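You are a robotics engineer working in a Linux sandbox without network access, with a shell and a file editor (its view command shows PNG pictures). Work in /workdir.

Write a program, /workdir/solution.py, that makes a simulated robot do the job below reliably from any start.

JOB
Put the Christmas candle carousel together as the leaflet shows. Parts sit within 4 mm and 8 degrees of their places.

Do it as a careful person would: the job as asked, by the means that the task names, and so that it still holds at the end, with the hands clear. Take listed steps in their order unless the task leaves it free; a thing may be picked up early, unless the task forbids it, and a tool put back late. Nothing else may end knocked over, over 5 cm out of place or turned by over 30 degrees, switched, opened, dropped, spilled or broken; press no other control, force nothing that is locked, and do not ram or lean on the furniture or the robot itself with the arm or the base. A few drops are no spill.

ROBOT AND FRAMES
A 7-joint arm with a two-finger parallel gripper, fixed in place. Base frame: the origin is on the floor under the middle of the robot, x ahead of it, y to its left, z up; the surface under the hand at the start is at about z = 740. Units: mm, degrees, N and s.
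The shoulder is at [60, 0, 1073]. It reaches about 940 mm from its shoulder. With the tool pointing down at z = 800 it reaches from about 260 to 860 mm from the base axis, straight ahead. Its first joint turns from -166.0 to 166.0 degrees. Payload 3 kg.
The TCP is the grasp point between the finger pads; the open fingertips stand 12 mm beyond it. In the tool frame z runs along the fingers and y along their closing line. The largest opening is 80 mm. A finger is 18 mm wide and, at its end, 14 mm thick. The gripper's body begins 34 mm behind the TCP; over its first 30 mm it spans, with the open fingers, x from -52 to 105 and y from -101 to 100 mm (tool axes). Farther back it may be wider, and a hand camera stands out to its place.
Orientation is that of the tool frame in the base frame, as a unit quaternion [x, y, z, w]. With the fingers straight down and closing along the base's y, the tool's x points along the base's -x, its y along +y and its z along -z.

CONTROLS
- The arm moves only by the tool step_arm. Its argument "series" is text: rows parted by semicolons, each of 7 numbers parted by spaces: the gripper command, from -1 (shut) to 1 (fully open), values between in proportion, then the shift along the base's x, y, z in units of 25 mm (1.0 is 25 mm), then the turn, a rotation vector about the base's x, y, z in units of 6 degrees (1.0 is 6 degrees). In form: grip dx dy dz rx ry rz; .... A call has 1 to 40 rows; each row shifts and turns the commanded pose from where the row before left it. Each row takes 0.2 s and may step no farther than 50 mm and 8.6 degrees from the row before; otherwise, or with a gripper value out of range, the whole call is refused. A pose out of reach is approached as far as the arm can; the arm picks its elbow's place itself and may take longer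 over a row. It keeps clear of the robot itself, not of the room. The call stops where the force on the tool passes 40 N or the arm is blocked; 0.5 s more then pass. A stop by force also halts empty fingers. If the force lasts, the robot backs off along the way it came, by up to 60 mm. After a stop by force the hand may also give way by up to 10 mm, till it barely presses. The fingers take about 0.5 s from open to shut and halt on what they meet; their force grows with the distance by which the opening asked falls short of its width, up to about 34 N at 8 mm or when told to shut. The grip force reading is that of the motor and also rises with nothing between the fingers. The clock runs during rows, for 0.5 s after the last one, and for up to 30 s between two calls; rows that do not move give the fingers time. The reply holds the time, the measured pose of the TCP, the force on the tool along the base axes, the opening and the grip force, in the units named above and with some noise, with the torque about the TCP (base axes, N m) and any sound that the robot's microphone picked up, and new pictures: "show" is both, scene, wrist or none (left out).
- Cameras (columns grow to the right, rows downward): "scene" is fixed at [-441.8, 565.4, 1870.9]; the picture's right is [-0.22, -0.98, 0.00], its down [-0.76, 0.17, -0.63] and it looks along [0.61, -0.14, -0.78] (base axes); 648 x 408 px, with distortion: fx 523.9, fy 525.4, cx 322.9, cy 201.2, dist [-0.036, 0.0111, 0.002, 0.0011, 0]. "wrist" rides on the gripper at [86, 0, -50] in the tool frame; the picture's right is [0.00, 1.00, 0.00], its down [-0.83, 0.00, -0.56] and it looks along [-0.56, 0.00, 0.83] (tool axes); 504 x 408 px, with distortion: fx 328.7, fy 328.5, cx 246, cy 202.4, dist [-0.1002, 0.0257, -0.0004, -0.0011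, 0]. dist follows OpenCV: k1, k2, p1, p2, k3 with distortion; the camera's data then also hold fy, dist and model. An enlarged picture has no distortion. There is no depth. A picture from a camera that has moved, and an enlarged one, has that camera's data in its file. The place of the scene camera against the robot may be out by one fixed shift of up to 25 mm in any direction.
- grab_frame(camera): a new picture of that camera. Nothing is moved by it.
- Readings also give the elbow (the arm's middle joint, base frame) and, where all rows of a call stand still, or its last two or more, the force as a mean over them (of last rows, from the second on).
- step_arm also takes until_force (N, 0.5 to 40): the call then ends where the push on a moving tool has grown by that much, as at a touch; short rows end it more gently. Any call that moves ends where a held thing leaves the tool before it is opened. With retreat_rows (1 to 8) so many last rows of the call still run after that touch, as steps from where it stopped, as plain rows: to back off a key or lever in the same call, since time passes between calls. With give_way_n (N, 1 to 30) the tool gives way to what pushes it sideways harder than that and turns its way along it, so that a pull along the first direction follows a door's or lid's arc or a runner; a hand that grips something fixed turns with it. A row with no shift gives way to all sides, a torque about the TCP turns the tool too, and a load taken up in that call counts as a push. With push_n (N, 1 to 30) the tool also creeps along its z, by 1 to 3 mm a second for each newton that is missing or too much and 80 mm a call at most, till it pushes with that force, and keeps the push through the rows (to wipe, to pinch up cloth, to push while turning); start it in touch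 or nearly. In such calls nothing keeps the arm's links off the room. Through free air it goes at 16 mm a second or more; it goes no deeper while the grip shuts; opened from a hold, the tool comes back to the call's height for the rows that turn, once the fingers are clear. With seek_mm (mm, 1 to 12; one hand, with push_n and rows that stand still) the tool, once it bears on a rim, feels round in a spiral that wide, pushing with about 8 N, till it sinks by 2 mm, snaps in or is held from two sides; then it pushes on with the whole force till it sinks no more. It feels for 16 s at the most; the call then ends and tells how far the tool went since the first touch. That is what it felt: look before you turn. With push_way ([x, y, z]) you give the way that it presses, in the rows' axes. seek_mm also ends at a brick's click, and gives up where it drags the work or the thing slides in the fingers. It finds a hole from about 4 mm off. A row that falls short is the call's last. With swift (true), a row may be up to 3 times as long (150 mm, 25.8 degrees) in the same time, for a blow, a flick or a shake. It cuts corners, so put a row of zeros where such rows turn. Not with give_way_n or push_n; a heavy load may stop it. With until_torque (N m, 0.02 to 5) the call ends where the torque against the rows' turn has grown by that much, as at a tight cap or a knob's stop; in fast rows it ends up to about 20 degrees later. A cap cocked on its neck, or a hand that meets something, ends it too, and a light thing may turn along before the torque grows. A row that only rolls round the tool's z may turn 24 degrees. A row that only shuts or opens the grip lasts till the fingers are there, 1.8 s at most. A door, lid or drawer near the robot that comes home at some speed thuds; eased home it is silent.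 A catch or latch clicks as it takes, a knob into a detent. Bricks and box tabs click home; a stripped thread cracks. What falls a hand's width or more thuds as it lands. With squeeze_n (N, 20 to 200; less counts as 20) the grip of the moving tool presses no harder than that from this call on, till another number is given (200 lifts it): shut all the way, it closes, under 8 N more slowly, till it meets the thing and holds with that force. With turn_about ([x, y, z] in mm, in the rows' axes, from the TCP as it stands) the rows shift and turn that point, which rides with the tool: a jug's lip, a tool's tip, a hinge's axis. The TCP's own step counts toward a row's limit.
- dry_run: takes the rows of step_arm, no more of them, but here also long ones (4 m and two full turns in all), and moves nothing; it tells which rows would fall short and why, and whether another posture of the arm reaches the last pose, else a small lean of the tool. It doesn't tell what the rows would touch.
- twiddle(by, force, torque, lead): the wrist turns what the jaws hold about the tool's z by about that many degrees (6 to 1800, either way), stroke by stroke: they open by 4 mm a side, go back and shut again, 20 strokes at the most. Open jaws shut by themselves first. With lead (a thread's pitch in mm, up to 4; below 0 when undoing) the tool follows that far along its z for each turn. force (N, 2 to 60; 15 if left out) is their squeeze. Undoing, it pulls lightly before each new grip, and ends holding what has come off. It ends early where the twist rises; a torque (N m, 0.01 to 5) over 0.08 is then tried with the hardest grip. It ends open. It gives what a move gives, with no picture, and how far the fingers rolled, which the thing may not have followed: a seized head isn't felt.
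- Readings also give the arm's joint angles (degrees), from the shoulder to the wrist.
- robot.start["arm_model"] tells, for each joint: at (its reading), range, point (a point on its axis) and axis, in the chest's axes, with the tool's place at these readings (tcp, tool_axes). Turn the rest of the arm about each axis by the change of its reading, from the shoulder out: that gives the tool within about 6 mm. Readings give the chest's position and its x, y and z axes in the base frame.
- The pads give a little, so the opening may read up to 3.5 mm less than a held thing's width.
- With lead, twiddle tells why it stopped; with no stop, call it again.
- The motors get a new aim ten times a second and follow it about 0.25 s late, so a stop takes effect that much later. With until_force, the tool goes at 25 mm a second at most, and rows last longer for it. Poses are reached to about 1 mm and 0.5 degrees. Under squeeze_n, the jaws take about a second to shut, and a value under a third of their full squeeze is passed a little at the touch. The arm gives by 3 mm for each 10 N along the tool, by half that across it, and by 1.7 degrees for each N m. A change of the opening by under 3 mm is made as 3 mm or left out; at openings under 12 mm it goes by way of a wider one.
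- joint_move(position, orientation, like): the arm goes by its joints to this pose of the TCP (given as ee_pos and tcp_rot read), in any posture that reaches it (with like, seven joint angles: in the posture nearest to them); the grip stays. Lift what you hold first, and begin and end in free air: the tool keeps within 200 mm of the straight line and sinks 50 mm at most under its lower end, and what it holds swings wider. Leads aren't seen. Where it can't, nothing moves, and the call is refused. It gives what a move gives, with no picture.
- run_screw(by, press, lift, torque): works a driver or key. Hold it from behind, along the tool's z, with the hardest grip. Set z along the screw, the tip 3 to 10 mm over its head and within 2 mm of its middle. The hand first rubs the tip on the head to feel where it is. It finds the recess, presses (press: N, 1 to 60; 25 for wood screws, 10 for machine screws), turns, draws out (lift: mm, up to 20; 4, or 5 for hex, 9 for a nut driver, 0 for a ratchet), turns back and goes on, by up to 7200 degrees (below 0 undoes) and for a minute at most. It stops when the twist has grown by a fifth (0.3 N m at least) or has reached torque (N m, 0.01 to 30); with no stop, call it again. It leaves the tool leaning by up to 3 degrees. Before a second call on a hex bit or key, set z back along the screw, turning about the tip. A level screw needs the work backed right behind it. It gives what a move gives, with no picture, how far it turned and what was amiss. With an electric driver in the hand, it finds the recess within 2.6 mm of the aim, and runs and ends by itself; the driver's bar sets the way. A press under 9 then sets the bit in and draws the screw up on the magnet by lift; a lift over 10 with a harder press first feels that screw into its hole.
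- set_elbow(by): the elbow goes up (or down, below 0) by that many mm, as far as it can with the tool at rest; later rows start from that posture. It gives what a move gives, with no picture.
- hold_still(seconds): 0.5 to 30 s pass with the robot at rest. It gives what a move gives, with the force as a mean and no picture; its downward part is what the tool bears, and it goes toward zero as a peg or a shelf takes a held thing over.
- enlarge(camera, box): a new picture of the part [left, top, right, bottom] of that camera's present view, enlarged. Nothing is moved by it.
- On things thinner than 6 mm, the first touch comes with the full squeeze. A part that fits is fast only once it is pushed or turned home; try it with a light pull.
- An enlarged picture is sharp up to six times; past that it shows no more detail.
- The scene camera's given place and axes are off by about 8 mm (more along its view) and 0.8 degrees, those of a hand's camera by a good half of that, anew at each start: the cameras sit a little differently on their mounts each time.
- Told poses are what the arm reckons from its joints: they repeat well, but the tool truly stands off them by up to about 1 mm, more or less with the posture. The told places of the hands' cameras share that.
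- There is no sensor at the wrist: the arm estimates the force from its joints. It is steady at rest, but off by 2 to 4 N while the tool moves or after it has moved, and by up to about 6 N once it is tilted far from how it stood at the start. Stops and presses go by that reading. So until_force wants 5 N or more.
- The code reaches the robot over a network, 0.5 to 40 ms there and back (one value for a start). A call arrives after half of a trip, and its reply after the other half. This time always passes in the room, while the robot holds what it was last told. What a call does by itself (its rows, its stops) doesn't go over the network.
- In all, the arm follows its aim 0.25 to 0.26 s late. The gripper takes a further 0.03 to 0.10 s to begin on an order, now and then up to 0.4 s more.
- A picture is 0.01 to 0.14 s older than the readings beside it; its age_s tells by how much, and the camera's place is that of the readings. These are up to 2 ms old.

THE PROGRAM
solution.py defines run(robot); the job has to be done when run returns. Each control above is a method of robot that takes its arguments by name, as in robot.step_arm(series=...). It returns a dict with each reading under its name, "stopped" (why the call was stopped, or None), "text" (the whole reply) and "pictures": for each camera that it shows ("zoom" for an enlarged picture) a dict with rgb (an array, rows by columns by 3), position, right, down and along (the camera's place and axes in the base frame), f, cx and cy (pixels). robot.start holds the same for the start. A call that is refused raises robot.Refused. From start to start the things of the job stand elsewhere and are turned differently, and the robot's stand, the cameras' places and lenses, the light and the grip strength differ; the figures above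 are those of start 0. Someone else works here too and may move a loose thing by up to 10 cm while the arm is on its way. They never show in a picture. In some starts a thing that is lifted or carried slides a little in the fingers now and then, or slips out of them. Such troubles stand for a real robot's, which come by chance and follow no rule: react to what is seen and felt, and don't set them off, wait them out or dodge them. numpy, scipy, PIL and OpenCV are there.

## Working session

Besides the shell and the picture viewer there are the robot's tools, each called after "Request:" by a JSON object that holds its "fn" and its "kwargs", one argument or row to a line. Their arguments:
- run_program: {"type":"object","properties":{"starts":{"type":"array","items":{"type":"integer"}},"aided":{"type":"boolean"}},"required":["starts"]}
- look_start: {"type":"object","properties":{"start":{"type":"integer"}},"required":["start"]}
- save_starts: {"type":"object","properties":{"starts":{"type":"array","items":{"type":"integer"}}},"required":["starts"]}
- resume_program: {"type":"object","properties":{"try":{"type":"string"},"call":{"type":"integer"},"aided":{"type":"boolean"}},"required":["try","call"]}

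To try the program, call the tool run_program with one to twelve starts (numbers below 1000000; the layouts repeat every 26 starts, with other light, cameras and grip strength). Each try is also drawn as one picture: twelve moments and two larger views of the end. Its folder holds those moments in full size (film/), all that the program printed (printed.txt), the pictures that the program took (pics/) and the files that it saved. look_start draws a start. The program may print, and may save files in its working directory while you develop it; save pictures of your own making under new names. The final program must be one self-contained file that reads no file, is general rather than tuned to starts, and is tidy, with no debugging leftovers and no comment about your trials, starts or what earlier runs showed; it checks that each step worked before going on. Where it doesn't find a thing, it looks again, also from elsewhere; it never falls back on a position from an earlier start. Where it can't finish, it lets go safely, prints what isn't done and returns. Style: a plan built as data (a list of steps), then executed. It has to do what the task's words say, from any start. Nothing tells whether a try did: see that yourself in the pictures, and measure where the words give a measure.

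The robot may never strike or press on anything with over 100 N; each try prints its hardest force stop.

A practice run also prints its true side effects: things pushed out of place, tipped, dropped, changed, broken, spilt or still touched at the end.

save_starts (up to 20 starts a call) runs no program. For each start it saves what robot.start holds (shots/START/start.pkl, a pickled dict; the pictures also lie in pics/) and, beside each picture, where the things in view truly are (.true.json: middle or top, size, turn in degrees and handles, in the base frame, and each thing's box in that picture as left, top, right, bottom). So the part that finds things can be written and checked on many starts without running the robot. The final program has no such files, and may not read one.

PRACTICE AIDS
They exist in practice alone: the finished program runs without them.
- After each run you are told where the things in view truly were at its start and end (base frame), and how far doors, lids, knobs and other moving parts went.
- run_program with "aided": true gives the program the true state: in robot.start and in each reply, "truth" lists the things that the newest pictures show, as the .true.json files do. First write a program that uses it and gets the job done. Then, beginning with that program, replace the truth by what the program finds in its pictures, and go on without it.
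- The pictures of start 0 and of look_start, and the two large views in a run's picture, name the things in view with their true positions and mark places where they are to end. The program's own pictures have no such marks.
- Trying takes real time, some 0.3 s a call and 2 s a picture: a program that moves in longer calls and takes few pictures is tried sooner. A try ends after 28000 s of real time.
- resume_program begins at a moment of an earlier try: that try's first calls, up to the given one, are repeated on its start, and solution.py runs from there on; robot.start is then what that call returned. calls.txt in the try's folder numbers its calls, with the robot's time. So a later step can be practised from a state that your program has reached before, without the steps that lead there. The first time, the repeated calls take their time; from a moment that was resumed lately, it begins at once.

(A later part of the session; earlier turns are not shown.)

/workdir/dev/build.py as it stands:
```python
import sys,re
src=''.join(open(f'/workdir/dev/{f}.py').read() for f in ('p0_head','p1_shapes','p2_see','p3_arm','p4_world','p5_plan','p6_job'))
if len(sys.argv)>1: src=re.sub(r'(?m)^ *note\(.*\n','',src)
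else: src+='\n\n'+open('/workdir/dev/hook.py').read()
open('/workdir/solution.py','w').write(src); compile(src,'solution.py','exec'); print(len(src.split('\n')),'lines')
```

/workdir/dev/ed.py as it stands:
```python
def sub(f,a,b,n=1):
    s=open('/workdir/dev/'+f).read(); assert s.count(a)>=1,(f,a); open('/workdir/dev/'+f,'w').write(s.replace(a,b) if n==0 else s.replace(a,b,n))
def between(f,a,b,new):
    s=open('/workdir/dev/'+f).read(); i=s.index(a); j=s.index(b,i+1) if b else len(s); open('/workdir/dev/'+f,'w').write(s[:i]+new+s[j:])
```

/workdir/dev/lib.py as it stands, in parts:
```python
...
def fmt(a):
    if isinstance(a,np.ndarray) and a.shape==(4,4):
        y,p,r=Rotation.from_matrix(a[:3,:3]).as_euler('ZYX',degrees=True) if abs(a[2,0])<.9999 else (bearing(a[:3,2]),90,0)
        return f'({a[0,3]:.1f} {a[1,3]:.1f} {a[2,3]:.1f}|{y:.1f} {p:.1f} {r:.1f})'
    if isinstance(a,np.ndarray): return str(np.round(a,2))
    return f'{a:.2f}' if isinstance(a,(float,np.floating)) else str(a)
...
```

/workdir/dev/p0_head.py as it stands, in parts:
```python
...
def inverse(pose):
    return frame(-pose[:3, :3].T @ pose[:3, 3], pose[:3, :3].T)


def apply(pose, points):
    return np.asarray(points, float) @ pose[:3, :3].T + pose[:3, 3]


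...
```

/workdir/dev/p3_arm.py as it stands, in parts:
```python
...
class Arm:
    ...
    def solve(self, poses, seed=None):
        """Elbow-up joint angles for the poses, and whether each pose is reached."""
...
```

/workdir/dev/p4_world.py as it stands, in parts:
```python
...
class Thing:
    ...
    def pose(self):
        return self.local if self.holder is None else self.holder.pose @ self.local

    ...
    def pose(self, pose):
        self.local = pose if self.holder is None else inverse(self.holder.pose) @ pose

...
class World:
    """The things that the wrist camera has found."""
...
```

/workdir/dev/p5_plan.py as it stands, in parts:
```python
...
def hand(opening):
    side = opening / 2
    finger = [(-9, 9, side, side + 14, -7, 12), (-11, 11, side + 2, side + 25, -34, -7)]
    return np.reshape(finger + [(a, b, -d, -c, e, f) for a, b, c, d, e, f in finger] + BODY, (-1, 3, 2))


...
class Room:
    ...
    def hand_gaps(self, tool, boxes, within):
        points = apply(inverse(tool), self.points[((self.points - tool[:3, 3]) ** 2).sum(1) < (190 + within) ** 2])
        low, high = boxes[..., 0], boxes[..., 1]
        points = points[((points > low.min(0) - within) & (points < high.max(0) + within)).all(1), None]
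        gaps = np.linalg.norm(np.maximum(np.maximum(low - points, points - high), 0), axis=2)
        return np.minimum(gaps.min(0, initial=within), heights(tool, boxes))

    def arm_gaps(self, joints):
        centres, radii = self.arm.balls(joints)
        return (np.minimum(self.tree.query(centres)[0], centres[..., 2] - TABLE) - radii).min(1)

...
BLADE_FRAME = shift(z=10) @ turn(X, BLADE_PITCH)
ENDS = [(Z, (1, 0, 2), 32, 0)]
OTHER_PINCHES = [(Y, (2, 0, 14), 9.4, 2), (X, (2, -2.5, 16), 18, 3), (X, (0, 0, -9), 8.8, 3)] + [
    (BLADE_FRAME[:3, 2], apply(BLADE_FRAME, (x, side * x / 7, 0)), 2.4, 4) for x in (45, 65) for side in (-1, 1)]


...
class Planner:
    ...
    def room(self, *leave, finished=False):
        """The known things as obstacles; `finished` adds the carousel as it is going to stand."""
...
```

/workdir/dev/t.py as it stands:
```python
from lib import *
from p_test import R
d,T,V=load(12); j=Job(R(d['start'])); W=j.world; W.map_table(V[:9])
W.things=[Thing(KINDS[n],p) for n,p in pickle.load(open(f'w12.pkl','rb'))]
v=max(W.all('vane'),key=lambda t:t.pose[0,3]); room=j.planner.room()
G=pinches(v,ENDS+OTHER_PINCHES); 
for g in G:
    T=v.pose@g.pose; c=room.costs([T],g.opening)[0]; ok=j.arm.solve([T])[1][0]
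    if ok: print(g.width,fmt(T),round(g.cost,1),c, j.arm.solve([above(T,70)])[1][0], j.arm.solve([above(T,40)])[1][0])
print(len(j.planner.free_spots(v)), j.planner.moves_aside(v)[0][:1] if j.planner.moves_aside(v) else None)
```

```bash
cd /workdir/dev; cat >> t.py <<'E'
print('---')
for g in G:
    T=v.pose@g.pose; J,ok=j.arm.solve([T])
    if ok[0] and g.cost<9.3: print(fmt(T),np.round(room.hand_gaps(T,hand(g.opening),12),1),room.arm_gaps(J), np.round(apply(inverse(T),apply(v.pose,(0,0,-9))),1))
print([(t.kind.name,fmt(t.pose)) for t in W.things if np.linalg.norm(t.middle-v.middle)<220])
E
python3 t.py | sed -n '/---/,$p'
```

```text
---
(907.3 215.1 756.5|11.8 -36.0 180.0) [ 1.  10.   1.5 12.  12.  12.  12.  12.  12.  12.  12.  12. ] [40.08] [-6.2 -0.   9. ]
(905.9 214.8 756.5|11.8 -36.0 180.0) [ 1.  11.2  1.5 12.  12.  12.  12.  11.8 12.  12.  12.  12. ] [40.33] [-5.   0.   9.8]
(908.3 215.3 756.6|11.8 -36.0 180.0) [ 0.2  9.4  1.6 12.  12.  12.  12.  12.  12.  12.  12.  12. ] [40.04] [-7.  -0.   8.5]
(904.9 214.6 756.5|11.8 -36.0 180.0) [ 1.  11.9  1.5 12.  12.  12.  12.  11.1 12.  12.  12.  12. ] [40.5] [-4.2 -0.  10.4]
(906.1 214.8 756.3|11.8 -46.0 180.0) [ 1.  12.   1.5 12.  12.  10.5  5.   0.  12.  12.  12.  12. ] [1.25] [-6.6 -0.   8.5]
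(904.3 214.4 756.3|11.8 -46.0 180.0) [ 1.3 12.   1.5 12.  12.   9.3  4.   0.  12.  12.  12.  12. ] [0.73] [-5.4 -0.   9.8]
(904.1 214.4 756.3|11.8 -46.0 180.0) [ 1.3 12.   1.5 12.  12.   9.1  3.8  0.  12.  12.  12.  12. ] [0.66] [-5.2 -0.  10. ]
(907.3 215.1 756.5|-168.2 36.0 -180.0) [ 1.5 12.   1.  10.  12.  12.  12.  12.  -5.5  0.  12.  12. ] [40.15] [6.2 0.  9. ]
(905.9 214.8 756.5|-168.2 36.0 -180.0) [ 1.5 12.   1.  11.2 12.  12.  12.  12.  -5.5  0.  12.  12. ] [40.4] [ 5.  -0.   9.8]
(904.9 214.6 756.5|-168.2 36.0 -180.0) [ 1.5 12.   1.  11.9 12.  12.  12.  12.  -5.5  0.  12.  12. ] [40.57] [ 4.2  0.  10.4]
(908.3 215.3 756.6|-168.2 36.0 -180.0) [ 1.6 12.   0.2  9.4 12.  12.  12.  12.  -5.4  0.  12.  12. ] [40.11] [7.  0.  8.5]
(906.1 214.8 756.3|-168.2 46.0 -180.0) [  1.5  12.    1.   12.   12.   10.5   5.   12.  -26.    0.   12.   12. ] [1.33] [6.6 0.  8.5]
(904.3 214.4 756.3|-168.2 46.0 -180.0) [  1.5  12.    1.3  12.   12.    9.3   4.   12.  -26.    0.   12.   12. ] [0.82] [5.4 0.  9.8]
(904.1 214.4 756.3|-168.2 46.0 -180.0) [  1.5  12.    1.3  12.   12.    9.1   3.8  12.  -26.    0.   12.   12. ] [0.74] [ 5.2 -0.  10. ]
[('vane rack', '(741.0 152.7 740.0|130.1 -0.1 -0.3)'), ('hub', '(805.5 289.7 739.8|5.5 0.1 -0.0)'), ('vane', '(916.4 217.0 745.6|-78.2 -9.4 -89.9)'), ('vane', '(757.7 133.2 762.2|39.8 2.7 0.0)'), ('vane', '(702.7 139.8 753.1|-60.9 12.9 -34.0)')]
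```

```bash
cd /workdir/dev; python3 - <<'E'
from ed import *
sub('p5_plan.py',"""OTHER_PINCHES = [(Y, (2, 0, 14), 9.4, 2), (X, (2, -2.5, 16), 18, 3), (X, (0, 0, -9), 8.8, 3)] + [
    (BLADE_FRAME[:3, 2], apply(BLADE_FRAME, (x, side * x / 7, 0)), 2.4, 4) for x in (45, 65) for side in (-1, 1)]""",
"""OTHER_PINCHES = [
    (Y, (2, 0, 14), 9.4, 2), (X, (2, -2.5, 16), 18, 3), (X, (0, 0, -9), 8.8, 3), (X, (0, 0, -11.5), 8.8, 4),
    *((BLADE_FRAME[:3, 2], apply(BLADE_FRAME, (x, side * x / 7, 0)), 2.4, 4) for x in (45, 65) for side in (-1, 1))]""")
E
python3 t.py | sed -n '/---/q;p' | tail -1; python3 build.py
```

```text
39 (np.float64(20.21832686725906),)
1648 lines
```

Request:
{"fn": "run_program", "kwargs": {
  "starts": [0,1,2,4,5,6,7,8,9,10,11,12],
  "aided": true
}}

```text
start 0: the program ran to its end; ended at 1512 s after 1025 calls; force stops 0; side effects: none; picture: runs/018_start0/film.png
truly, at the start (base frame, mm): carousel base middle [488.0, 354.0, 768.0], turned -45.0 degrees; carousel turntable middle [335.0, 612.0, 813.0], turned -127.0 degrees; wooden tree middle [490.0, 669.0, 769.0], turned 39.0 degrees; wooden tree middle [100.0, 499.0, 769.0], turned -123.0 degrees; wooden snowman middle [676.0, 4.0, 764.0], turned 131.0 degrees; carousel post middle [196.0, 568.0, 811.0], turned -45.0 degrees; carousel candle middle [274.0, 489.0, 781.0], turned -45.0 degrees; carousel post middle [235.0, 529.0, 811.0], turned -45.0 degrees; carousel candle middle [313.0, 450.0, 781.0], turned -45.0 degrees; carousel bridge middle [241.0, 389.0, 746.0], turned 142.0 degrees; fan hub middle [541.0, 108.0, 762.0], turned 83.0 degrees; fan vane middle [623.0, 434.0, 752.0], turned -41.0 degrees; fan vane middle [655.0, 199.0, 764.0], turned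 46.0 degrees; fan vane middle [416.0, 149.0, 752.0], turned 137.0 degrees; fan vane middle [742.0, 287.0, 751.0], turned 158.0 degrees; fan vane middle [830.0, 164.0, 752.0], turned -26.0 degrees
truly, at the end (base frame, mm): carousel base middle [488.0, 354.0, 768.0], turned -45.0 degrees; carousel turntable middle [488.0, 354.0, 837.0], turned -104.0 degrees; wooden tree middle [456.0, 344.0, 801.0], turned 40.0 degrees; wooden tree middle [496.0, 387.0, 801.0], turned -153.0 degrees; wooden snowman middle [513.0, 330.0, 796.0], turned 116.0 degrees; carousel post middle [540.0, 301.0, 813.0], turned -120.0 degrees; carousel candle middle [544.0, 409.0, 799.0], turned -14.0 degrees; carousel post middle [436.0, 406.0, 813.0], turned -30.0 degrees; carousel candle middle [433.0, 299.0, 799.0], turned -74.0 degrees; carousel bridge middle [488.0, 353.0, 857.0], turned -45.0 degrees; fan hub middle [488.0, 354.0, 907.0], turned 135.0 degrees; fan vane middle [752.0, -113.0, 752.0], turned 0.0 degrees; fan vane middle [625.0, 167.0, 758.0], turned 53.0 degrees; fan vane middle [416.0, 149.0, 752.0], turned 137.0 degrees; fan vane middle [742.0, 287.0, 751.0], turned 158.0 degrees; fan vane middle [830.0, 164.0, 752.0], turned -26.0 degrees
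1025 END cpu 214.20 wall 2378.70 | ['Not done: vane'] | flags: ['383 TROUBLE the hub is not where it was', '397 TROUBLE the hub is not where it was', '411 TROUBLE the hub is not where it was', '425 TROUBLE the hub is not where it was', '439 TROUBLE the hub is not where it was', '453 TROUBLE the hub is not where it was', '467 TROUBLE the hub is not where it was', '481 TROUBLE the hub is not where it was']

start 1: the program ran to its end; ended at 876 s after 689 calls; force stops 0; side effects: cc vane1 is still touched; picture: runs/018_start1/film.png
truly, at the start (base frame, mm): carousel base middle [478.0, -5.0, 768.0], turned -12.0 degrees; carousel turntable middle [611.0, 246.0, 813.0], turned 14.0 degrees; wooden tree middle [486.0, 465.0, 769.0], turned 29.0 degrees; wooden tree middle [738.0, 408.0, 769.0], turned 79.0 degrees; wooden snowman middle [319.0, 45.0, 764.0], turned -54.0 degrees; carousel post middle [451.0, 362.0, 811.0], turned -106.0 degrees; carousel candle middle [421.0, 255.0, 781.0], turned -106.0 degrees; carousel post middle [436.0, 309.0, 811.0], turned -106.0 degrees; carousel candle middle [406.0, 203.0, 781.0], turned -106.0 degrees; carousel bridge middle [303.0, 290.0, 746.0], turned 109.0 degrees; fan hub middle [387.0, -366.0, 762.0], turned 177.0 degrees; fan vane middle [332.0, -199.0, 752.0], turned 162.0 degrees; fan vane middle [678.0, 116.0, 752.0], turned 43.0 degrees; fan vane middle [559.0, -224.0, 751.0], turned 55.0 degrees; fan vane middle [356.0, -453.0, 751.0], turned -158.0 degrees; fan vane middle [620.0, -320.0, 752.0], turned -4.0 degrees
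truly, at the end (base frame, mm): carousel base middle [478.0, -5.0, 768.0], turned -12.0 degrees; carousel turntable middle [478.0, -5.0, 837.0], turned 48.0 degrees; wooden tree middle [511.0, -12.0, 801.0], turned 18.0 degrees; wooden tree middle [468.0, 28.0, 801.0], turned 6.0 degrees; wooden snowman middle [455.0, -30.0, 796.0], turned -155.0 degrees; carousel post middle [551.0, -21.0, 813.0], turned -132.0 degrees; carousel candle middle [462.0, -81.0, 799.0], turned -87.0 degrees; carousel post middle [406.0, 10.0, 813.0], turned -132.0 degrees; carousel bridge middle [478.0, -5.0, 857.0], turned -12.0 degrees; fan hub middle [478.0, -5.0, 907.0], turned -133.0 degrees; fan vane middle [496.0, -61.0, 904.0], turned -73.0 degrees; fan vane middle [438.0, -46.0, 954.0], turned -134.0 degrees; fan vane middle [559.0, -224.0, 751.0], turned 55.0 degrees; fan vane middle [536.0, -18.0, 904.0], turned -13.0 degrees; fan vane middle [421.0, 8.0, 904.0], turned 167.0 degrees; fan vane middle [461.0, 52.0, 904.0], turned 107.0 degrees
solution.py:125: RuntimeWarning: Mean of empty slice.
  middle = rim.mean(0)
  ret = um.true_divide(

start 2: the program ran to its end; ended at 738 s after 592 calls; force stops 0; side effects: none; picture: runs/018_start2/film.png
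truly, at the start (base frame, mm): carousel base middle [404.0, 457.0, 768.0], turned -45.0 degrees; carousel turntable middle [324.0, 688.0, 813.0], turned 37.0 degrees; wooden tree middle [236.0, 803.0, 769.0], turned -129.0 degrees; wooden tree middle [194.0, 674.0, 769.0], turned -83.0 degrees; wooden snowman middle [513.0, 173.0, 764.0], turned -100.0 degrees; carousel post middle [115.0, 627.0, 811.0], turned -61.0 degrees; carousel candle middle [169.0, 530.0, 781.0], turned -61.0 degrees; carousel post middle [142.0, 579.0, 811.0], turned -61.0 degrees; carousel candle middle [197.0, 482.0, 781.0], turned -61.0 degrees; carousel bridge middle [95.0, 470.0, 746.0], turned 136.0 degrees; fan hub middle [238.0, 375.0, 762.0], turned 172.0 degrees; fan vane middle [567.0, 82.0, 752.0], turned 5.0 degrees; fan vane middle [428.0, 241.0, 752.0], turned -37.0 degrees; fan vane middle [624.0, 459.0, 752.0], turned 46.0 degrees; fan vane middle [802.0, 263.0, 752.0], turned -2.0 degrees; fan vane middle [817.0, 112.0, 752.0], turned 158.0 degrees
truly, at the end (base frame, mm): carousel base middle [404.0, 457.0, 768.0], turned -45.0 degrees; carousel turntable middle [404.0, 457.0, 837.0], turned 13.0 degrees; wooden tree middle [371.0, 450.0, 801.0], turned 125.0 degrees; wooden tree middle [427.0, 433.0, 801.0], turned -161.0 degrees; wooden snowman middle [414.0, 490.0, 796.0], turned -12.0 degrees; carousel post middle [352.0, 510.0, 813.0], turned -61.0 degrees; carousel candle middle [459.0, 512.0, 799.0], turned 30.0 degrees; carousel post middle [456.0, 404.0, 813.0], turned -47.0 degrees; carousel candle middle [348.0, 403.0, 799.0], turned -76.0 degrees; carousel bridge middle [404.0, 456.0, 857.0], turned 135.0 degrees; fan hub middle [404.0, 457.0, 908.0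], turned 136.0 degrees; fan vane middle [362.0, 498.0, 905.0], turned 136.0 degrees; fan vane middle [461.0, 474.0, 905.0], turned 16.0 degrees; fan vane middle [624.0, 459.0, 752.0], turned 46.0 degrees; fan vane middle [390.0, 400.0, 903.0], turned -104.0 degrees; fan vane middle [348.0, 441.0, 904.0], turned -164.0 degrees
solution.py:125: RuntimeWarning: Mean of empty slice.
  middle = rim.mean(0)
  ret = um.true_divide(

start 4: the program ran to its end; ended at 1486 s after 1002 calls; force stops 0; side effects: none; picture: runs/018_start4/film.png
truly, at the start (base frame, mm): carousel base middle [523.0, 381.0, 768.0], turned -49.0 degrees; carousel turntable middle [400.0, 567.0, 813.0], turned 45.0 degrees; wooden tree middle [351.0, 315.0, 769.0], turned 16.0 degrees; wooden tree middle [375.0, 724.0, 769.0], turned 75.0 degrees; wooden snowman middle [428.0, 89.0, 764.0], turned -9.0 degrees; carousel post middle [193.0, 557.0, 811.0], turned -44.0 degrees; carousel candle middle [273.0, 480.0, 781.0], turned -44.0 degrees; carousel post middle [233.0, 519.0, 811.0], turned -44.0 degrees; carousel candle middle [313.0, 442.0, 781.0], turned -44.0 degrees; carousel bridge middle [116.0, 509.0, 746.0], turned 132.0 degrees; fan hub middle [510.0, 133.0, 762.0], turned 43.0 degrees; fan vane middle [899.0, 79.0, 752.0], turned -114.0 degrees; fan vane middle [740.0, 308.0, 751.0], turned -22.0 degrees; fan vane middle [706.0, -84.0, 752.0], turned -83.0 degrees; fan vane middle [437.0, 213.0, 751.0], turned 93.0 degrees; fan vane middle [682.0, 260.0, 752.0], turned -54.0 degrees
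truly, at the end (base frame, mm): carousel base middle [523.0, 381.0, 768.0], turned -49.0 degrees; carousel turntable middle [523.0, 381.0, 837.0], turned 11.0 degrees; wooden tree middle [534.0, 413.0, 801.0], turned 12.0 degrees; wooden tree middle [490.0, 375.0, 801.0], turned -94.0 degrees; wooden snowman middle [545.0, 355.0, 796.0], turned -43.0 degrees; carousel post middle [571.0, 326.0, 813.0], turned -123.0 degrees; carousel candle middle [582.0, 432.0, 799.0], turned -18.0 degrees; carousel post middle [474.0, 437.0, 813.0], turned -35.0 degrees; carousel candle middle [464.0, 330.0, 799.0], turned -78.0 degrees; carousel bridge middle [523.0, 381.0, 857.0], turned 131.0 degrees; fan hub middle [522.0, 381.0, 907.0], turned 71.0 degrees; fan vane middle [899.0, 79.0, 752.0], turned -114.0 degrees; fan vane middle [632.0, 173.0, 758.0], turned 49.0 degrees; fan vane middle [706.0, -84.0, 752.0], turned -83.0 degrees; fan vane middle [437.0, 213.0, 751.0], turned 93.0 degrees; fan vane middle [682.0, 260.0, 752.0], turned -54.0 degrees
1002 END cpu 200.39 wall 2374.90 | ['Not done: vane'] | flags: ['374 TROUBLE the hub is not where it was', '388 TROUBLE the hub is not where it was', '402 TROUBLE the hub is not where it was', '416 TROUBLE the hub is not where it was', '430 TROUBLE the hub is not where it was', '444 TROUBLE the hub is not where it was', '458 TROUBLE the hub is not where it was', '472 TROUBLE the hub is not where it was']

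start 5: the program ran to its end; ended at 684 s after 567 calls; force stops 0; side effects: none; picture: runs/018_start5/film.png
truly, at the start (base frame, mm): carousel base middle [544.0, 362.0, 768.0], turned -44.0 degrees; carousel turntable middle [528.0, 669.0, 813.0], turned -94.0 degrees; wooden tree middle [173.0, 550.0, 769.0], turned 154.0 degrees; wooden tree middle [396.0, 585.0, 769.0], turned 170.0 degrees; wooden snowman middle [824.0, 209.0, 764.0], turned 164.0 degrees; carousel post middle [262.0, 567.0, 811.0], turned -44.0 degrees; carousel candle middle [341.0, 489.0, 781.0], turned -44.0 degrees; carousel post middle [301.0, 528.0, 811.0], turned -44.0 degrees; carousel candle middle [381.0, 451.0, 781.0], turned -44.0 degrees; carousel bridge middle [278.0, 413.0, 746.0], turned 143.0 degrees; fan hub middle [584.0, 126.0, 762.0], turned -90.0 degrees; fan vane middle [772.0, 337.0, 752.0], turned 96.0 degrees; fan vane middle [482.0, 175.0, 752.0], turned -177.0 degrees; fan vane middle [716.0, 76.0, 751.0], turned -54.0 degrees; fan vane middle [907.0, -68.0, 751.0], turned 6.0 degrees; fan vane middle [732.0, -44.0, 752.0], turned -149.0 degrees
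truly, at the end (base frame, mm): carousel base middle [544.0, 362.0, 768.0], turned -43.0 degrees; carousel turntable middle [543.0, 362.0, 837.0], turned -103.0 degrees; wooden tree middle [568.0, 339.0, 801.0], turned 37.0 degrees; wooden tree middle [551.0, 395.0, 801.0], turned 141.0 degrees; wooden snowman middle [511.0, 352.0, 796.0], turned -149.0 degrees; carousel post middle [598.0, 311.0, 813.0], turned -118.0 degrees; carousel candle middle [597.0, 418.0, 799.0], turned -11.0 degrees; carousel post middle [490.0, 413.0, 813.0], turned -102.0 degrees; carousel candle middle [490.0, 305.0, 799.0], turned -86.0 degrees; carousel bridge middle [544.0, 363.0, 857.0], turned -44.0 degrees; fan hub middle [544.0, 362.0, 908.0], turned -45.0 degrees; fan vane middle [559.0, 419.0, 903.0], turned 75.0 degrees; fan vane middle [78.0, 656.0, 751.0], turned -91.0 degrees; fan vane middle [716.0, 76.0, 751.0], turned -54.0 degrees; fan vane middle [907.0, -68.0, 751.0], turned 6.0 degrees; fan vane middle [487.0, 348.0, 905.0], turned -165.0 degrees
solution.py:125: RuntimeWarning: Mean of empty slice.
  middle = rim.mean(0)
  ret = um.true_divide(

start 6: the program ran to its end; ended at 805 s after 664 calls; force stops 0; side effects: none; picture: runs/018_start6/film.png
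truly, at the start (base frame, mm): carousel base middle [342.0, 410.0, 768.0], turned 129.0 degrees; carousel turntable middle [250.0, 674.0, 813.0], turned -180.0 degrees; wooden tree middle [451.0, 543.0, 769.0], turned -127.0 degrees; wooden tree middle [62.0, 821.0, 769.0], turned -108.0 degrees; wooden snowman middle [505.0, -13.0, 764.0], turned -130.0 degrees; carousel post middle [38.0, 664.0, 811.0], turned -48.0 degrees; carousel candle middle [113.0, 582.0, 781.0], turned -48.0 degrees; carousel post middle [75.0, 623.0, 811.0], turned -48.0 degrees; carousel candle middle [149.0, 541.0, 781.0], turned -48.0 degrees; carousel bridge middle [63.0, 487.0, 746.0], turned -49.0 degrees; fan hub middle [394.0, 157.0, 762.0], turned 119.0 degrees; fan vane middle [480.0, 300.0, 764.0], turned 47.0 degrees; fan vane middle [691.0, 436.0, 751.0], turned 13.0 degrees; fan vane middle [619.0, 319.0, 752.0], turned -43.0 degrees; fan vane middle [615.0, -49.0, 752.0], turned -117.0 degrees; fan vane middle [492.0, 84.0, 752.0], turned -146.0 degrees
truly, at the end (base frame, mm): carousel base middle [342.0, 410.0, 768.0], turned 129.0 degrees; carousel turntable middle [342.0, 410.0, 837.0], turned 128.0 degrees; wooden tree middle [363.0, 383.0, 801.0], turned 166.0 degrees; wooden tree middle [309.0, 405.0, 801.0], turned 170.0 degrees; wooden snowman middle [355.0, 441.0, 796.0], turned -90.0 degrees; carousel post middle [389.0, 353.0, 813.0], turned -50.0 degrees; carousel candle middle [282.0, 360.0, 799.0], turned 28.0 degrees; carousel post middle [295.0, 467.0, 813.0], turned -51.0 degrees; carousel candle middle [402.0, 459.0, 799.0], turned -65.0 degrees; carousel bridge middle [342.0, 409.0, 857.0], turned -51.0 degrees; fan hub middle [342.0, 410.0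, 908.0], turned 131.0 degrees; fan vane middle [323.0, 354.0, 902.0], turned -109.0 degrees; fan vane middle [691.0, 436.0, 751.0], turned 13.0 degrees; fan vane middle [381.0, 365.0, 903.0], turned -49.0 degrees; fan vane middle [400.0, 421.0, 905.0], turned 11.0 degrees; fan vane middle [284.0, 399.0, 903.0], turned -169.0 degrees
solution.py:125: RuntimeWarning: Mean of empty slice.
  middle = rim.mean(0)
  ret = um.true_divide(

start 7: the program ran to its end; ended at 1456 s after 1004 calls; force stops 0; side effects: none; picture: runs/018_start7/film.png
truly, at the start (base frame, mm): carousel base middle [417.0, 417.0, 768.0], turned -45.0 degrees; carousel turntable middle [429.0, 647.0, 813.0], turned 45.0 degrees; wooden tree middle [280.0, 739.0, 769.0], turned -97.0 degrees; wooden tree middle [252.0, 609.0, 769.0], turned -30.0 degrees; wooden snowman middle [344.0, 268.0, 764.0], turned -178.0 degrees; carousel post middle [106.0, 643.0, 811.0], turned -43.0 degrees; carousel candle middle [187.0, 567.0, 781.0], turned -43.0 degrees; carousel post middle [146.0, 605.0, 811.0], turned -43.0 degrees; carousel candle middle [227.0, 529.0, 781.0], turned -43.0 degrees; carousel bridge middle [121.0, 502.0, 746.0], turned -34.0 degrees; fan hub middle [230.0, 368.0, 762.0], turned -101.0 degrees; fan vane middle [426.0, 224.0, 752.0], turned 39.0 degrees; fan vane middle [603.0, 98.0, 752.0], turned 140.0 degrees; fan vane middle [613.0, 487.0, 752.0], turned -122.0 degrees; fan vane middle [804.0, 140.0, 751.0], turned -17.0 degrees; fan vane middle [746.0, 346.0, 752.0], turned 59.0 degrees
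truly, at the end (base frame, mm): carousel base middle [417.0, 417.0, 768.0], turned -45.0 degrees; carousel turntable middle [417.0, 417.0, 837.0], turned 15.0 degrees; wooden tree middle [385.0, 408.0, 801.0], turned -68.0 degrees; wooden tree middle [441.0, 393.0, 801.0], turned -106.0 degrees; wooden snowman middle [426.0, 450.0, 796.0], turned -118.0 degrees; carousel post middle [469.0, 364.0, 813.0], turned -136.0 degrees; carousel candle middle [472.0, 472.0, 799.0], turned 48.0 degrees; carousel post middle [365.0, 469.0, 813.0], turned -32.0 degrees; carousel candle middle [361.0, 361.0, 799.0], turned -75.0 degrees; carousel bridge middle [417.0, 416.0, 857.0], turned -45.0 degrees; fan hub middle [417.0, 417.0, 907.0], turned -105.0 degrees; fan vane middle [426.0, 224.0, 752.0], turned 39.0 degrees; fan vane middle [603.0, 98.0, 752.0], turned 140.0 degrees; fan vane middle [710.0, 108.0, 758.0], turned -132.0 degrees; fan vane middle [804.0, 139.0, 751.0], turned -17.0 degrees; fan vane middle [746.0, 346.0, 752.0], turned 59.0 degrees
1004 END cpu 202.87 wall 2215.33 | ['Not done: vane'] | flags: ['375 TROUBLE something has been moved', '389 TROUBLE the hub is not where it was', '403 TROUBLE the hub is not where it was', '417 TROUBLE the hub is not where it was', '431 TROUBLE the hub is not where it was', '445 TROUBLE the hub is not where it was', '459 TROUBLE the hub is not where it was', '473 TROUBLE the hub is not where it was']

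start 8: the program ran to its end; ended at 790 s after 646 calls; force stops 0; side effects: cc vane2 is still touched; picture: runs/018_start8/film.png
truly, at the start (base frame, mm): carousel base middle [356.0, 348.0, 768.0], turned -138.0 degrees; carousel turntable middle [291.0, 714.0, 813.0], turned -24.0 degrees; wooden tree middle [380.0, 557.0, 769.0], turned 153.0 degrees; wooden tree middle [150.0, 803.0, 769.0], turned 80.0 degrees; wooden snowman middle [694.0, 379.0, 764.0], turned 25.0 degrees; carousel post middle [105.0, 646.0, 811.0], turned -52.0 degrees; carousel candle middle [174.0, 559.0, 781.0], turned -52.0 degrees; carousel post middle [140.0, 603.0, 811.0], turned -52.0 degrees; carousel candle middle [209.0, 516.0, 781.0], turned -52.0 degrees; carousel bridge middle [82.0, 504.0, 746.0], turned -32.0 degrees; fan hub middle [472.0, 172.0, 762.0], turned -169.0 degrees; fan vane middle [774.0, 316.0, 752.0], turned -50.0 degrees; fan vane middle [576.0, 274.0, 764.0], turned 44.0 degrees; fan vane middle [532.0, 81.0, 751.0], turned -8.0 degrees; fan vane middle [583.0, 501.0, 752.0], turned -12.0 degrees; fan vane middle [806.0, 123.0, 751.0], turned -86.0 degrees
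truly, at the end (base frame, mm): carousel base middle [356.0, 348.0, 768.0], turned -137.0 degrees; carousel turntable middle [356.0, 348.0, 837.0], turned -77.0 degrees; wooden tree middle [389.0, 339.0, 801.0], turned 121.0 degrees; wooden tree middle [332.0, 325.0, 801.0], turned 63.0 degrees; wooden snowman middle [348.0, 382.0, 796.0], turned 129.0 degrees; carousel post middle [302.0, 298.0, 813.0], turned -79.0 degrees; carousel candle middle [409.0, 291.0, 799.0], turned -32.0 degrees; carousel post middle [411.0, 398.0, 813.0], turned -64.0 degrees; carousel candle middle [304.0, 405.0, 799.0], turned -32.0 degrees; carousel bridge middle [357.0, 348.0, 857.0], turned -137.0 degrees; fan hub middle [356.0, 348.0, 908.0], turned -140.0 degrees; fan vane middle [367.0, 290.0, 902.0], turned -80.0 degrees; fan vane middle [402.0, 386.0, 905.0], turned 41.0 degrees; fan vane middle [347.0, 406.0, 956.0], turned 100.0 degrees; fan vane middle [301.0, 368.0, 906.0], turned 160.0 degrees; fan vane middle [412.0, 328.0, 903.0], turned -19.0 degrees
solution.py:125: RuntimeWarning: Mean of empty slice.
  middle = rim.mean(0)
  ret = um.true_divide(

start 9: the program ran to its end; ended at 1566 s after 1076 calls; force stops 0; side effects: none; picture: runs/018_start9/film.png
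truly, at the start (base frame, mm): carousel base middle [537.0, 385.0, 768.0], turned 136.0 degrees; carousel turntable middle [449.0, 554.0, 813.0], turned -50.0 degrees; wooden tree middle [392.0, 685.0, 769.0], turned 175.0 degrees; wooden tree middle [165.0, 681.0, 769.0], turned -81.0 degrees; wooden snowman middle [898.0, 279.0, 764.0], turned 76.0 degrees; carousel post middle [273.0, 583.0, 811.0], turned -44.0 degrees; carousel candle middle [352.0, 505.0, 781.0], turned -44.0 degrees; carousel post middle [312.0, 544.0, 811.0], turned -44.0 degrees; carousel candle middle [392.0, 467.0, 781.0], turned -44.0 degrees; carousel bridge middle [215.0, 472.0, 746.0], turned -19.0 degrees; fan hub middle [468.0, 218.0, 762.0], turned 170.0 degrees; fan vane middle [759.0, 285.0, 752.0], turned 15.0 degrees; fan vane middle [848.0, 190.0, 751.0], turned 127.0 degrees; fan vane middle [568.0, 99.0, 752.0], turned -74.0 degrees; fan vane middle [768.0, -66.0, 752.0], turned 85.0 degrees; fan vane middle [590.0, 187.0, 752.0], turned 128.0 degrees
truly, at the end (base frame, mm): carousel base middle [537.0, 385.0, 768.0], turned 136.0 degrees; carousel turntable middle [537.0, 385.0, 837.0], turned -101.0 degrees; wooden tree middle [563.0, 362.0, 801.0], turned -166.0 degrees; wooden tree middle [543.0, 418.0, 801.0], turned -123.0 degrees; wooden snowman middle [505.0, 374.0, 796.0], turned 49.0 degrees; carousel post middle [591.0, 334.0, 813.0], turned -119.0 degrees; carousel candle middle [591.0, 441.0, 799.0], turned -14.0 degrees; carousel post middle [484.0, 436.0, 813.0], turned -102.0 degrees; carousel candle middle [484.0, 329.0, 799.0], turned -87.0 degrees; carousel bridge middle [537.0, 386.0, 857.0], turned 136.0 degrees; fan hub middle [537.0, 385.0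, 907.0], turned -164.0 degrees; fan vane middle [759.0, 285.0, 752.0], turned 15.0 degrees; fan vane middle [848.0, 190.0, 751.0], turned 127.0 degrees; fan vane middle [568.0, 99.0, 752.0], turned -74.0 degrees; fan vane middle [768.0, -66.0, 752.0], turned 85.0 degrees; fan vane middle [671.0, 208.0, 758.0], turned 48.0 degrees
1076 END cpu 250.39 wall 2439.00 | ['Not done: vane'] | flags: ['142 TROUBLE the snowman does not go in', '448 TROUBLE the hub is not where it was', '462 TROUBLE the hub is not where it was', '476 TROUBLE the hub is not where it was', '490 TROUBLE the hub is not where it was', '504 TROUBLE the hub is not where it was', '518 TROUBLE the hub is not where it was', '532 TROUBLE the hub is not where it was']

start 10: the program ran to its end; ended at 802 s after 644 calls; force stops 0; side effects: cc vane4 is still touched; picture: runs/018_start10/film.png
truly, at the start (base frame, mm): carousel base middle [556.0, 449.0, 768.0], turned -47.0 degrees; carousel turntable middle [449.0, 729.0, 813.0], turned 48.0 degrees; wooden tree middle [503.0, 658.0, 769.0], turned -22.0 degrees; wooden tree middle [256.0, 457.0, 769.0], turned 51.0 degrees; wooden snowman middle [606.0, 274.0, 764.0], turned -124.0 degrees; carousel post middle [242.0, 628.0, 811.0], turned -32.0 degrees; carousel candle middle [336.0, 568.0, 781.0], turned -32.0 degrees; carousel post middle [289.0, 598.0, 811.0], turned -32.0 degrees; carousel candle middle [383.0, 539.0, 781.0], turned -32.0 degrees; carousel bridge middle [354.0, 374.0, 746.0], turned 148.0 degrees; fan hub middle [747.0, 399.0, 762.0], turned -42.0 degrees; fan vane middle [698.0, 125.0, 752.0], turned 2.0 degrees; fan vane middle [755.0, 263.0, 764.0], turned 56.0 degrees; fan vane middle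 [912.0, 81.0, 758.0], turned 65.0 degrees; fan vane middle [484.0, 269.0, 751.0], turned -41.0 degrees; fan vane middle [849.0, 330.0, 752.0], turned -2.0 degrees
truly, at the end (base frame, mm): carousel base middle [556.0, 448.0, 768.0], turned -46.0 degrees; carousel turntable middle [555.0, 449.0, 837.0], turned 13.0 degrees; wooden tree middle [578.0, 424.0, 801.0], turned 169.0 degrees; wooden tree middle [566.0, 481.0, 801.0], turned 31.0 degrees; wooden snowman middle [522.0, 441.0, 796.0], turned 10.0 degrees; carousel post middle [504.0, 502.0, 813.0], turned -17.0 degrees; carousel candle middle [612.0, 502.0, 799.0], turned -14.0 degrees; carousel post middle [607.0, 395.0, 813.0], turned -92.0 degrees; carousel candle middle [499.0, 394.0, 799.0], turned -76.0 degrees; carousel bridge middle [556.0, 448.0, 857.0], turned -46.0 degrees; fan hub middle [555.0, 449.0, 908.0], turned -44.0 degrees; fan vane middle [541.0, 392.0, 907.0], turned -104.0 degrees; fan vane middle [612.0, 465.0, 903.0], turned 16.0 degrees; fan vane middle [513.0, 490.0, 903.0], turned 136.0 degrees; fan vane middle [499.0, 433.0, 929.0], turned -163.0 degrees; fan vane middle [570.0, 506.0, 902.0], turned 76.0 degrees
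solution.py:125: RuntimeWarning: Mean of empty slice.
  middle = rim.mean(0)
  ret = um.true_divide(

start 11: the program ran to its end; ended at 1600 s after 1097 calls; force stops 0; side effects: none; picture: runs/018_start11/film.png
truly, at the start (base frame, mm): carousel base middle [407.0, 418.0, 768.0], turned -45.0 degrees; carousel turntable middle [297.0, 629.0, 813.0], turned -59.0 degrees; wooden tree middle [550.0, 502.0, 769.0], turned 177.0 degrees; wooden tree middle [471.0, 575.0, 769.0], turned 3.0 degrees; wooden snowman middle [814.0, 277.0, 764.0], turned -58.0 degrees; carousel post middle [92.0, 626.0, 811.0], turned -33.0 degrees; carousel candle middle [185.0, 565.0, 781.0], turned -33.0 degrees; carousel post middle [138.0, 596.0, 811.0], turned -33.0 degrees; carousel candle middle [231.0, 535.0, 781.0], turned -33.0 degrees; carousel bridge middle [336.0, 792.0, 746.0], turned -46.0 degrees; fan hub middle [434.0, 184.0, 762.0], turned 52.0 degrees; fan vane middle [275.0, 309.0, 751.0], turned -121.0 degrees; fan vane middle [633.0, 398.0, 751.0], turned 14.0 degrees; fan vane middle [718.0, 323.0, 752.0], turned -97.0 degrees; fan vane middle [843.0, 103.0, 752.0], turned 54.0 degrees; fan vane middle [640.0, 44.0, 752.0], turned -63.0 degrees
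truly, at the end (base frame, mm): carousel base middle [406.0, 418.0, 768.0], turned -45.0 degrees; carousel turntable middle [406.0, 418.0, 837.0], turned -106.0 degrees; wooden tree middle [415.0, 450.0, 801.0], turned 176.0 degrees; wooden tree middle [374.0, 409.0, 801.0], turned 107.0 degrees; wooden snowman middle [431.0, 393.0, 796.0], turned 152.0 degrees; carousel post middle [354.0, 470.0, 813.0], turned -29.0 degrees; carousel candle middle [462.0, 473.0, 799.0], turned 45.0 degrees; carousel post middle [459.0, 366.0, 813.0], turned -119.0 degrees; carousel candle middle [351.0, 363.0, 799.0], turned -59.0 degrees; carousel bridge middle [407.0, 418.0, 857.0], turned 135.0 degrees; fan hub middle [406.0, 417.0, 907.0], turned 64.0 degrees; fan vane middle [753.0, -47.0, 751.0], turned 178.0 degrees; fan vane middle [625.0, 369.0, 752.0], turned 149.0 degrees; fan vane middle [427.0, 210.0, 751.0], turned 153.0 degrees; fan vane middle [843.0, 103.0, 752.0], turned 54.0 degrees; fan vane middle [640.0, 44.0, 752.0], turned -63.0 degrees
1097 END cpu 215.55 wall 2339.91 | ['Not done: vane'] | flags: ['438 TROUBLE the hub is not where it was', '452 TROUBLE the hub is not where it was', '466 TROUBLE the hub is not where it was', '480 TROUBLE the hub is not where it was', '494 TROUBLE the hub is not where it was', '508 TROUBLE the hub is not where it was', '522 TROUBLE the hub is not where it was', '536 TROUBLE the hub is not where it was']

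start 12: the program ran to its end; ended at 1510 s after 1021 calls; force stops 0; side effects: none; picture: runs/018_start12/film.png
truly, at the start (base frame, mm): carousel base middle [534.0, 356.0, 768.0], turned -46.0 degrees; carousel turntable middle [485.0, 601.0, 813.0], turned -120.0 degrees; wooden tree middle [573.0, 697.0, 769.0], turned 24.0 degrees; wooden tree middle [623.0, 577.0, 769.0], turned -6.0 degrees; wooden snowman middle [474.0, 213.0, 764.0], turned 150.0 degrees; carousel post middle [255.0, 587.0, 811.0], turned -42.0 degrees; carousel candle middle [338.0, 513.0, 781.0], turned -42.0 degrees; carousel post middle [296.0, 550.0, 811.0], turned -42.0 degrees; carousel candle middle [379.0, 477.0, 781.0], turned -42.0 degrees; carousel bridge middle [236.0, 460.0, 746.0], turned -64.0 degrees; fan hub middle [806.0, 290.0, 762.0], turned 125.0 degrees; fan vane middle [771.0, -57.0, 751.0], turned -14.0 degrees; fan vane middle [689.0, 442.0, 752.0], turned -124.0 degrees; fan vane middle [927.0, 182.0, 752.0], turned -77.0 degrees; fan vane middle [786.0, 158.0, 764.0], turned 40.0 degrees; fan vane middle [654.0, 29.0, 752.0], turned 127.0 degrees
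truly, at the end (base frame, mm): carousel base middle [534.0, 356.0, 768.0], turned -46.0 degrees; carousel turntable middle [534.0, 356.0, 837.0], turned -106.0 degrees; wooden tree middle [501.0, 349.0, 801.0], turned -52.0 degrees; wooden tree middle [557.0, 332.0, 801.0], turned 172.0 degrees; wooden snowman middle [543.0, 389.0, 796.0], turned 165.0 degrees; carousel post middle [585.0, 303.0, 813.0], turned -120.0 degrees; carousel candle middle [590.0, 411.0, 799.0], turned -16.0 degrees; carousel post middle [482.0, 410.0, 813.0], turned -105.0 degrees; carousel candle middle [478.0, 302.0, 799.0], turned -90.0 degrees; carousel bridge middle [534.0, 356.0, 857.0], turned -46.0 degrees; fan hub middle [534.0, 357.0, 907.0], turned 133.0 degrees; fan vane middle [771.0, -57.0, 751.0], turned -14.0 degrees; fan vane middle [142.0, 689.0, 751.0], turned -121.0 degrees; fan vane middle [927.0, 182.0, 752.0], turned -77.0 degrees; fan vane middle [825.0, 49.0, 758.0], turned 109.0 degrees; fan vane middle [654.0, 29.0, 752.0], turned 127.0 degrees
1021 END cpu 238.40 wall 2461.50 | ['Not done: vane'] | flags: ['354 TROUBLE the hub is not where it was', '368 TROUBLE the hub is not where it was', '382 TROUBLE the hub is not where it was', '396 TROUBLE the hub is not where it was', '410 TROUBLE the hub is not where it was', '424 TROUBLE the hub is not where it was', '438 TROUBLE the hub is not where it was', '452 TROUBLE the hub is not where it was']
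```

```bash
cd /workdir/runs; cat > ../dev/lg <<'E'
#!/bin/bash
# lg RUN_START from to
awk -v a=$2 -v b=$3 '$1>=a && $1<=b' /workdir/runs/$1/log.txt | grep -v ' find ' | awk '/look #/{printf "%s ",$3; next}{print}' | cut -c1-${4:-135}
E
chmod +x ../dev/lg; ../dev/lg 018_start0 383 397; echo; ../dev/lg 018_start2 305 325; echo; ../dev/lg 018_start9 85 150; for s in 0 4 7 9 11 12; do grep -B1 -m1 'TROUBLE the hub' 018_start$s/log.txt | head -1; done;  for s in 1 2 5 6 8 10; do grep -B1 -m1 'TROUBLE the base' 018_start$s/log.txt | head -1; done
```

```text
 383   sight vane (505.7 359.5 952.4|14.9 0.3 -0.1) 0.63 81 1
#72  383   sight hub (486.0 353.3 885.6|14.2 0.5 -0.4) 0.38 483 3
 383 TROUBLE the hub is not where it was
 387   sight vane (451.5 450.7 1002.1|-72.1 6.4 -1.6) 0.63 81 1
#73  390   sight vane (472.1 341.4 1022.7|38.4 24.7 -1.5) 0.62 75 1
#74  393   sight vane (574.8 303.9 1002.8|147.4 6.9 -2.1) 0.56 84 32
#75  393 follow (487.5 354.7 740.8|134.7 -0.3 -0.0) 0.71 1568
 397   sight vane (505.2 360.4 950.7|15.0 1.0 -0.0) 0.64 87 1
#76  397   sight hub (487.0 356.0 884.8|75.7 0.7 -0.2) 0.28 481 3
 397 TROUBLE the hub is not where it was

 307   sight hub (403.3 456.8 947.3|14.4 -0.1 0.1) 0.70 344 1
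#61  307   sight base (403.8 457.3 738.8|134.3 0.0 0.0) 0.72 1061 1
 310   sight hub (403.9 457.6 921.4|14.4 -0.2 0.1) 0.69 348 1
#62  310   sight base (403.6 456.4 738.5|134.5 0.0 0.0) 0.37 1021 3
 310 TROUBLE the base is not where it was
 314   sight hub (349.7 540.9 1011.9|-72.3 6.0 -1.4) 0.74 348 1
#63  317   sight hub (395.4 446.2 1030.0|36.5 23.6 -6.6) 0.72 347 1
#64  320   sight hub (499.2 427.9 1011.6|147.5 6.4 -1.7) 0.77 349 1
#65  320 follow (403.9 457.1 741.1|134.3 -0.0 0.0) 0.71 1422
 323   sight hub (404.2 456.9 947.5|14.2 -0.0 -0.2) 0.70 345 1
#66  323   sight base (403.4 457.2 740.3|134.3 -0.0 0.0) 0.72 1077 1

  88   sight snowman (551.1 416.4 817.4|-142.5 -0.1 -0.8) 0.56 219 32
#21   88   sight turntable (538.3 384.7 764.2|125.2 0.1 0.3) 0.67 794 1
  91   sight snowman (552.7 414.8 791.8|-144.8 0.1 1.1) 0.50 221 32
#22   91   sight turntable (538.1 384.5 763.9|124.3 0.1 0.3) 0.72 634 1
  93   stop step_arm stopped in row 4: the force on the tool  [-0.8 -1.5  2.1]
  94   inserted 8.72 [0 0] [-0.9 -1.4  2.2] (554.5 416.3 819.2|33.2 38.0 179.7)
  97   sight snowman (553.6 414.2 791.4|-146.0 -0.4 1.2) 0.51 219 32
#23   97   sight turntable (538.1 384.1 763.9|124.0 0.1 0.4) 0.72 633 1
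  99   stop step_arm stopped in row 4: the force on the tool  [ 0.  -0.6  2.1]
 100   inserted 8.17 [1.4 0. ] [ 0.1 -0.7  1.6] (552.8 415.3 818.8|34.1 37.8 -178.9)
 103   sight snowman (553.0 414.4 791.7|-145.7 -1.1 0.0) 0.52 220 32
#24  103   sight turntable (538.0 384.0 763.9|123.7 0.0 0.4) 0.73 633 1
 105   stop step_arm stopped in row 5: the force on the tool  [-0.9  1.7  1.2]
 106   inserted 7.84 [-1.4  0. ] [-1.2  2.2 -0.3] (555.6 415.9 818.4|33.5 37.1 -179.0)
 109   sight snowman (551.7 413.5 791.6|-145.8 -1.7 -1.1) 0.50 217 32
#25  109   sight turntable (537.8 383.8 763.8|124.0 0.1 0.3) 0.72 633 1
 111   stop step_arm stopped in row 5: the force on the tool  [-0.2 -0.9  2.6]
 112   inserted 8.29 [0.  1.4] [0.7 0.4 2.1] (555.4 414.3 818.6|32.7 35.9 179.7)
 115   sight snowman (551.5 413.5 791.1|-146.3 -1.7 0.1) 0.51 267 32
#26  115   sight turntable (537.6 384.0 763.8|124.6 0.0 0.4) 0.71 632 1
 117   stop step_arm stopped in row 5: the force on the tool  [ 0.3 -0.4  1.7]
 118   inserted 8.14 [ 0.  -1.4] [ 0.4 -0.3  1.2] (554.4 418.3 818.2|33.8 34.8 179.9)
 121   sight snowman (549.7 413.2 791.9|-144.7 -7.9 -1.0) 0.54 267 32
#27  121   sight turntable (537.9 384.1 763.6|125.8 0.0 0.4) 0.71 633 1
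 123   stop step_arm stopped in row 4: the force on the tool  [ 0.  -0.9  0.5]
 124   inserted 10.04 [2.8 0. ] [ 0.6 -0.8  0. ] (550.2 414.0 820.0|33.6 27.5 178.9)
 127   sight snowman (550.7 414.5 791.3|-144.8 -2.5 -0.0) 0.59 263 1
#28  127   sight turntable (537.9 384.6 763.8|126.0 0.0 0.4) 0.70 660 1
 129   stop step_arm stopped in row 5: the force on the tool  [-1.5 -0.7  2.6]
 130   inserted 8.49 [-2.8  0. ] [-1.8  0.7  2.8] (554.7 417.2 818.6|34.1 25.8 178.8)
 131 unload (48.0 656.0 740.3|-90.0 0.0 0.0)
 137   sight snowman (47.5 653.3 786.0|-90.2 -3.6 -1.3) 0.61 259 1
#29  142 TROUBLE the snowman does not go in
#30 #31 
 383   sight hub (486.0 353.3 885.6|14.2 0.5 -0.4) 0.38 483 3
 374   sight hub (520.7 379.9 885.9|-49.1 -0.2 0.2) 0.33 487 3
 389   sight hub (416.3 415.5 884.0|7.1 -0.0 -0.1) 0.00 0 3
 448   sight hub (538.8 384.3 886.9|-43.6 -0.3 0.1) 0.22 413 3
 438   sight hub (404.0 417.2 886.1|-164.5 -0.1 -0.1) 0.00 0 3
 354   sight hub (534.8 357.4 883.3|132.1 0.2 -0.2) 0.21 481 3
 321   sight base (485.0 -4.3 738.5|167.8 0.0 0.0) 0.40 1106 3
 310   sight base (403.6 456.4 738.5|134.5 0.0 0.0) 0.37 1021 3
 340   sight base (546.5 361.3 738.8|137.3 0.0 0.0) 0.26 935 3
 399   sight base (344.8 409.5 738.3|130.6 0.0 0.0) 0.31 982 3
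 316   sight base (358.8 350.7 738.8|42.3 0.0 0.0) 0.37 984 3
 411   sight base (558.2 445.2 738.5|132.2 0.0 0.0) 0.29 921 3
```

```bash
cd /workdir/runs; ../dev/lg 018_start1 590 625; echo; ../dev/lg 018_start5 452 490; echo;  ../dev/lg 018_start6 548 580; grep -h inserted 018_start*/log.txt | awk '{print ($3<2)?"ok":"fail", $4,$5,$6}' | cut -d']' -f1 | sort | uniq -c
```

```text
 591 move vane 9.40 4.28 (478.8 -471.2 754.5|82.9 -0.1 -28.0) tool (467.9 -467.9 775.7|82.9 -0.1 152.0)
#114  596   sight vane (482.7 -469.0 754.3|80.5 0.1 -28.8) 0.88 173 1
 598   stop step_arm stopped in row 8: the force on the tool  [-1.2 -0.7  3.7]
 599 TROUBLE the vane could not be gripped
#115 #116 #117  610 follow (478.5 -4.4 740.5|-116.6 0.0 0.3) 0.74 145
 610 move vane 18 6.18 (483.1 -469.5 754.3|80.5 0.0 -28.7) tool (478.0 -466.7 778.1|170.5 0.0 -180.0)
#118  614   sight vane (483.7 -469.4 754.2|81.2 -0.3 -28.9) 0.76 181 1
 617   gripped 17.40 (478.9 -467.3 778.4|171.3 0.2 179.8)
 621   sight vane (482.7 -469.6 824.5|80.5 -0.1 -28.0) 0.72 226 1
#119  625   sight vane (516.2 -419.5 800.4|-177.4 0.2 -28.5) 0.77 226 1
#120 

#90  455   sight hub (543.0 362.1 883.7|79.2 0.3 0.3) 0.68 460 1
 455   sight vane (521.9 356.4 902.2|-161.4 1.7 -1.3) 0.68 230 1
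 455   seat 1.54 2.62
 455   seat 1.54 2.62
 455 move vane 32 6.88 (77.0 693.0 745.8|-90.0 -9.4 -90.0) tool (79.0 692.0 753.5|-90.0 0.0 -180.0)
#91  459   sight vane (75.9 692.2 745.4|-91.3 -8.1 -80.7) 0.82 302 1
 461   stop step_arm stopped in row 8: the force on the tool  [ 2.4 -1.1  2. ]
 462 TROUBLE the vane could not be gripped
#92 #93 #94  473 follow (543.5 362.3 739.9|136.6 -0.1 0.1) 0.00 0
 473 move vane 32 7.23 (778.7 300.5 745.4|95.5 -9.5 -89.9) tool (776.5 302.4 755.1|-84.5 12.0 179.9)
#95  479   sight vane (778.3 300.9 744.7|95.3 -9.5 -89.6) 0.78 290 1
 482   gripped 31.30 (776.1 302.9 755.3|-84.4 11.9 179.6)
 486   sight vane (779.4 301.5 814.5|95.2 -8.8 -89.6) 0.73 199 1
#96 

#105  550   sight hub (342.2 409.3 883.3|-169.7 -0.8 -1.7) 0.73 691 1
 550   sight vane (328.0 426.1 903.3|130.5 -0.8 -1.3) 0.68 233 1
 550   seat 1.52 1.53
 550   seat 1.52 1.53
 550 move vane 32 6.50 (521.6 108.4 745.4|-146.4 -9.4 -90.0) tool (521.9 106.2 753.5|-146.4 0.0 180.0)
#106  554   sight vane (522.7 106.0 745.3|-146.9 -9.7 -87.0) 0.62 260 1
 556   stop step_arm stopped in row 8: the force on the tool  [ 0.1 -0.8  1.2]
 557 TROUBLE the vane could not be gripped
#107 #108 #109  567 follow (339.7 410.9 740.0|128.8 -0.1 -0.1) 0.84 373
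 567 move vane 32 6.54 (590.9 342.9 745.3|-43.7 -9.5 -90.1) tool (593.0 343.7 753.6|-43.7 0.0 179.9)
#110  571   sight vane (591.6 342.2 745.2|-42.8 -8.8 -89.9) 0.90 270 1
 574   gripped 31.40 (593.7 342.9 753.2|-42.9 0.5 -180.0)
 578   sight vane (592.1 343.3 815.7|-42.9 -8.7 -89.4) 0.78 259 1
#111 
      2 fail [ 0. -1.4
      2 fail [-1.4 0. 
      1 fail [-2.8 0. 
     10 fail [0 0
      2 fail [0. 1.4
      5 fail [1.4 0. 
      2 fail [2.8 0. 
      3 ok [-1.4 0. 
      1 ok [-2.8 0. 
    141 ok [0 0
      3 ok [1.4 0. 
```

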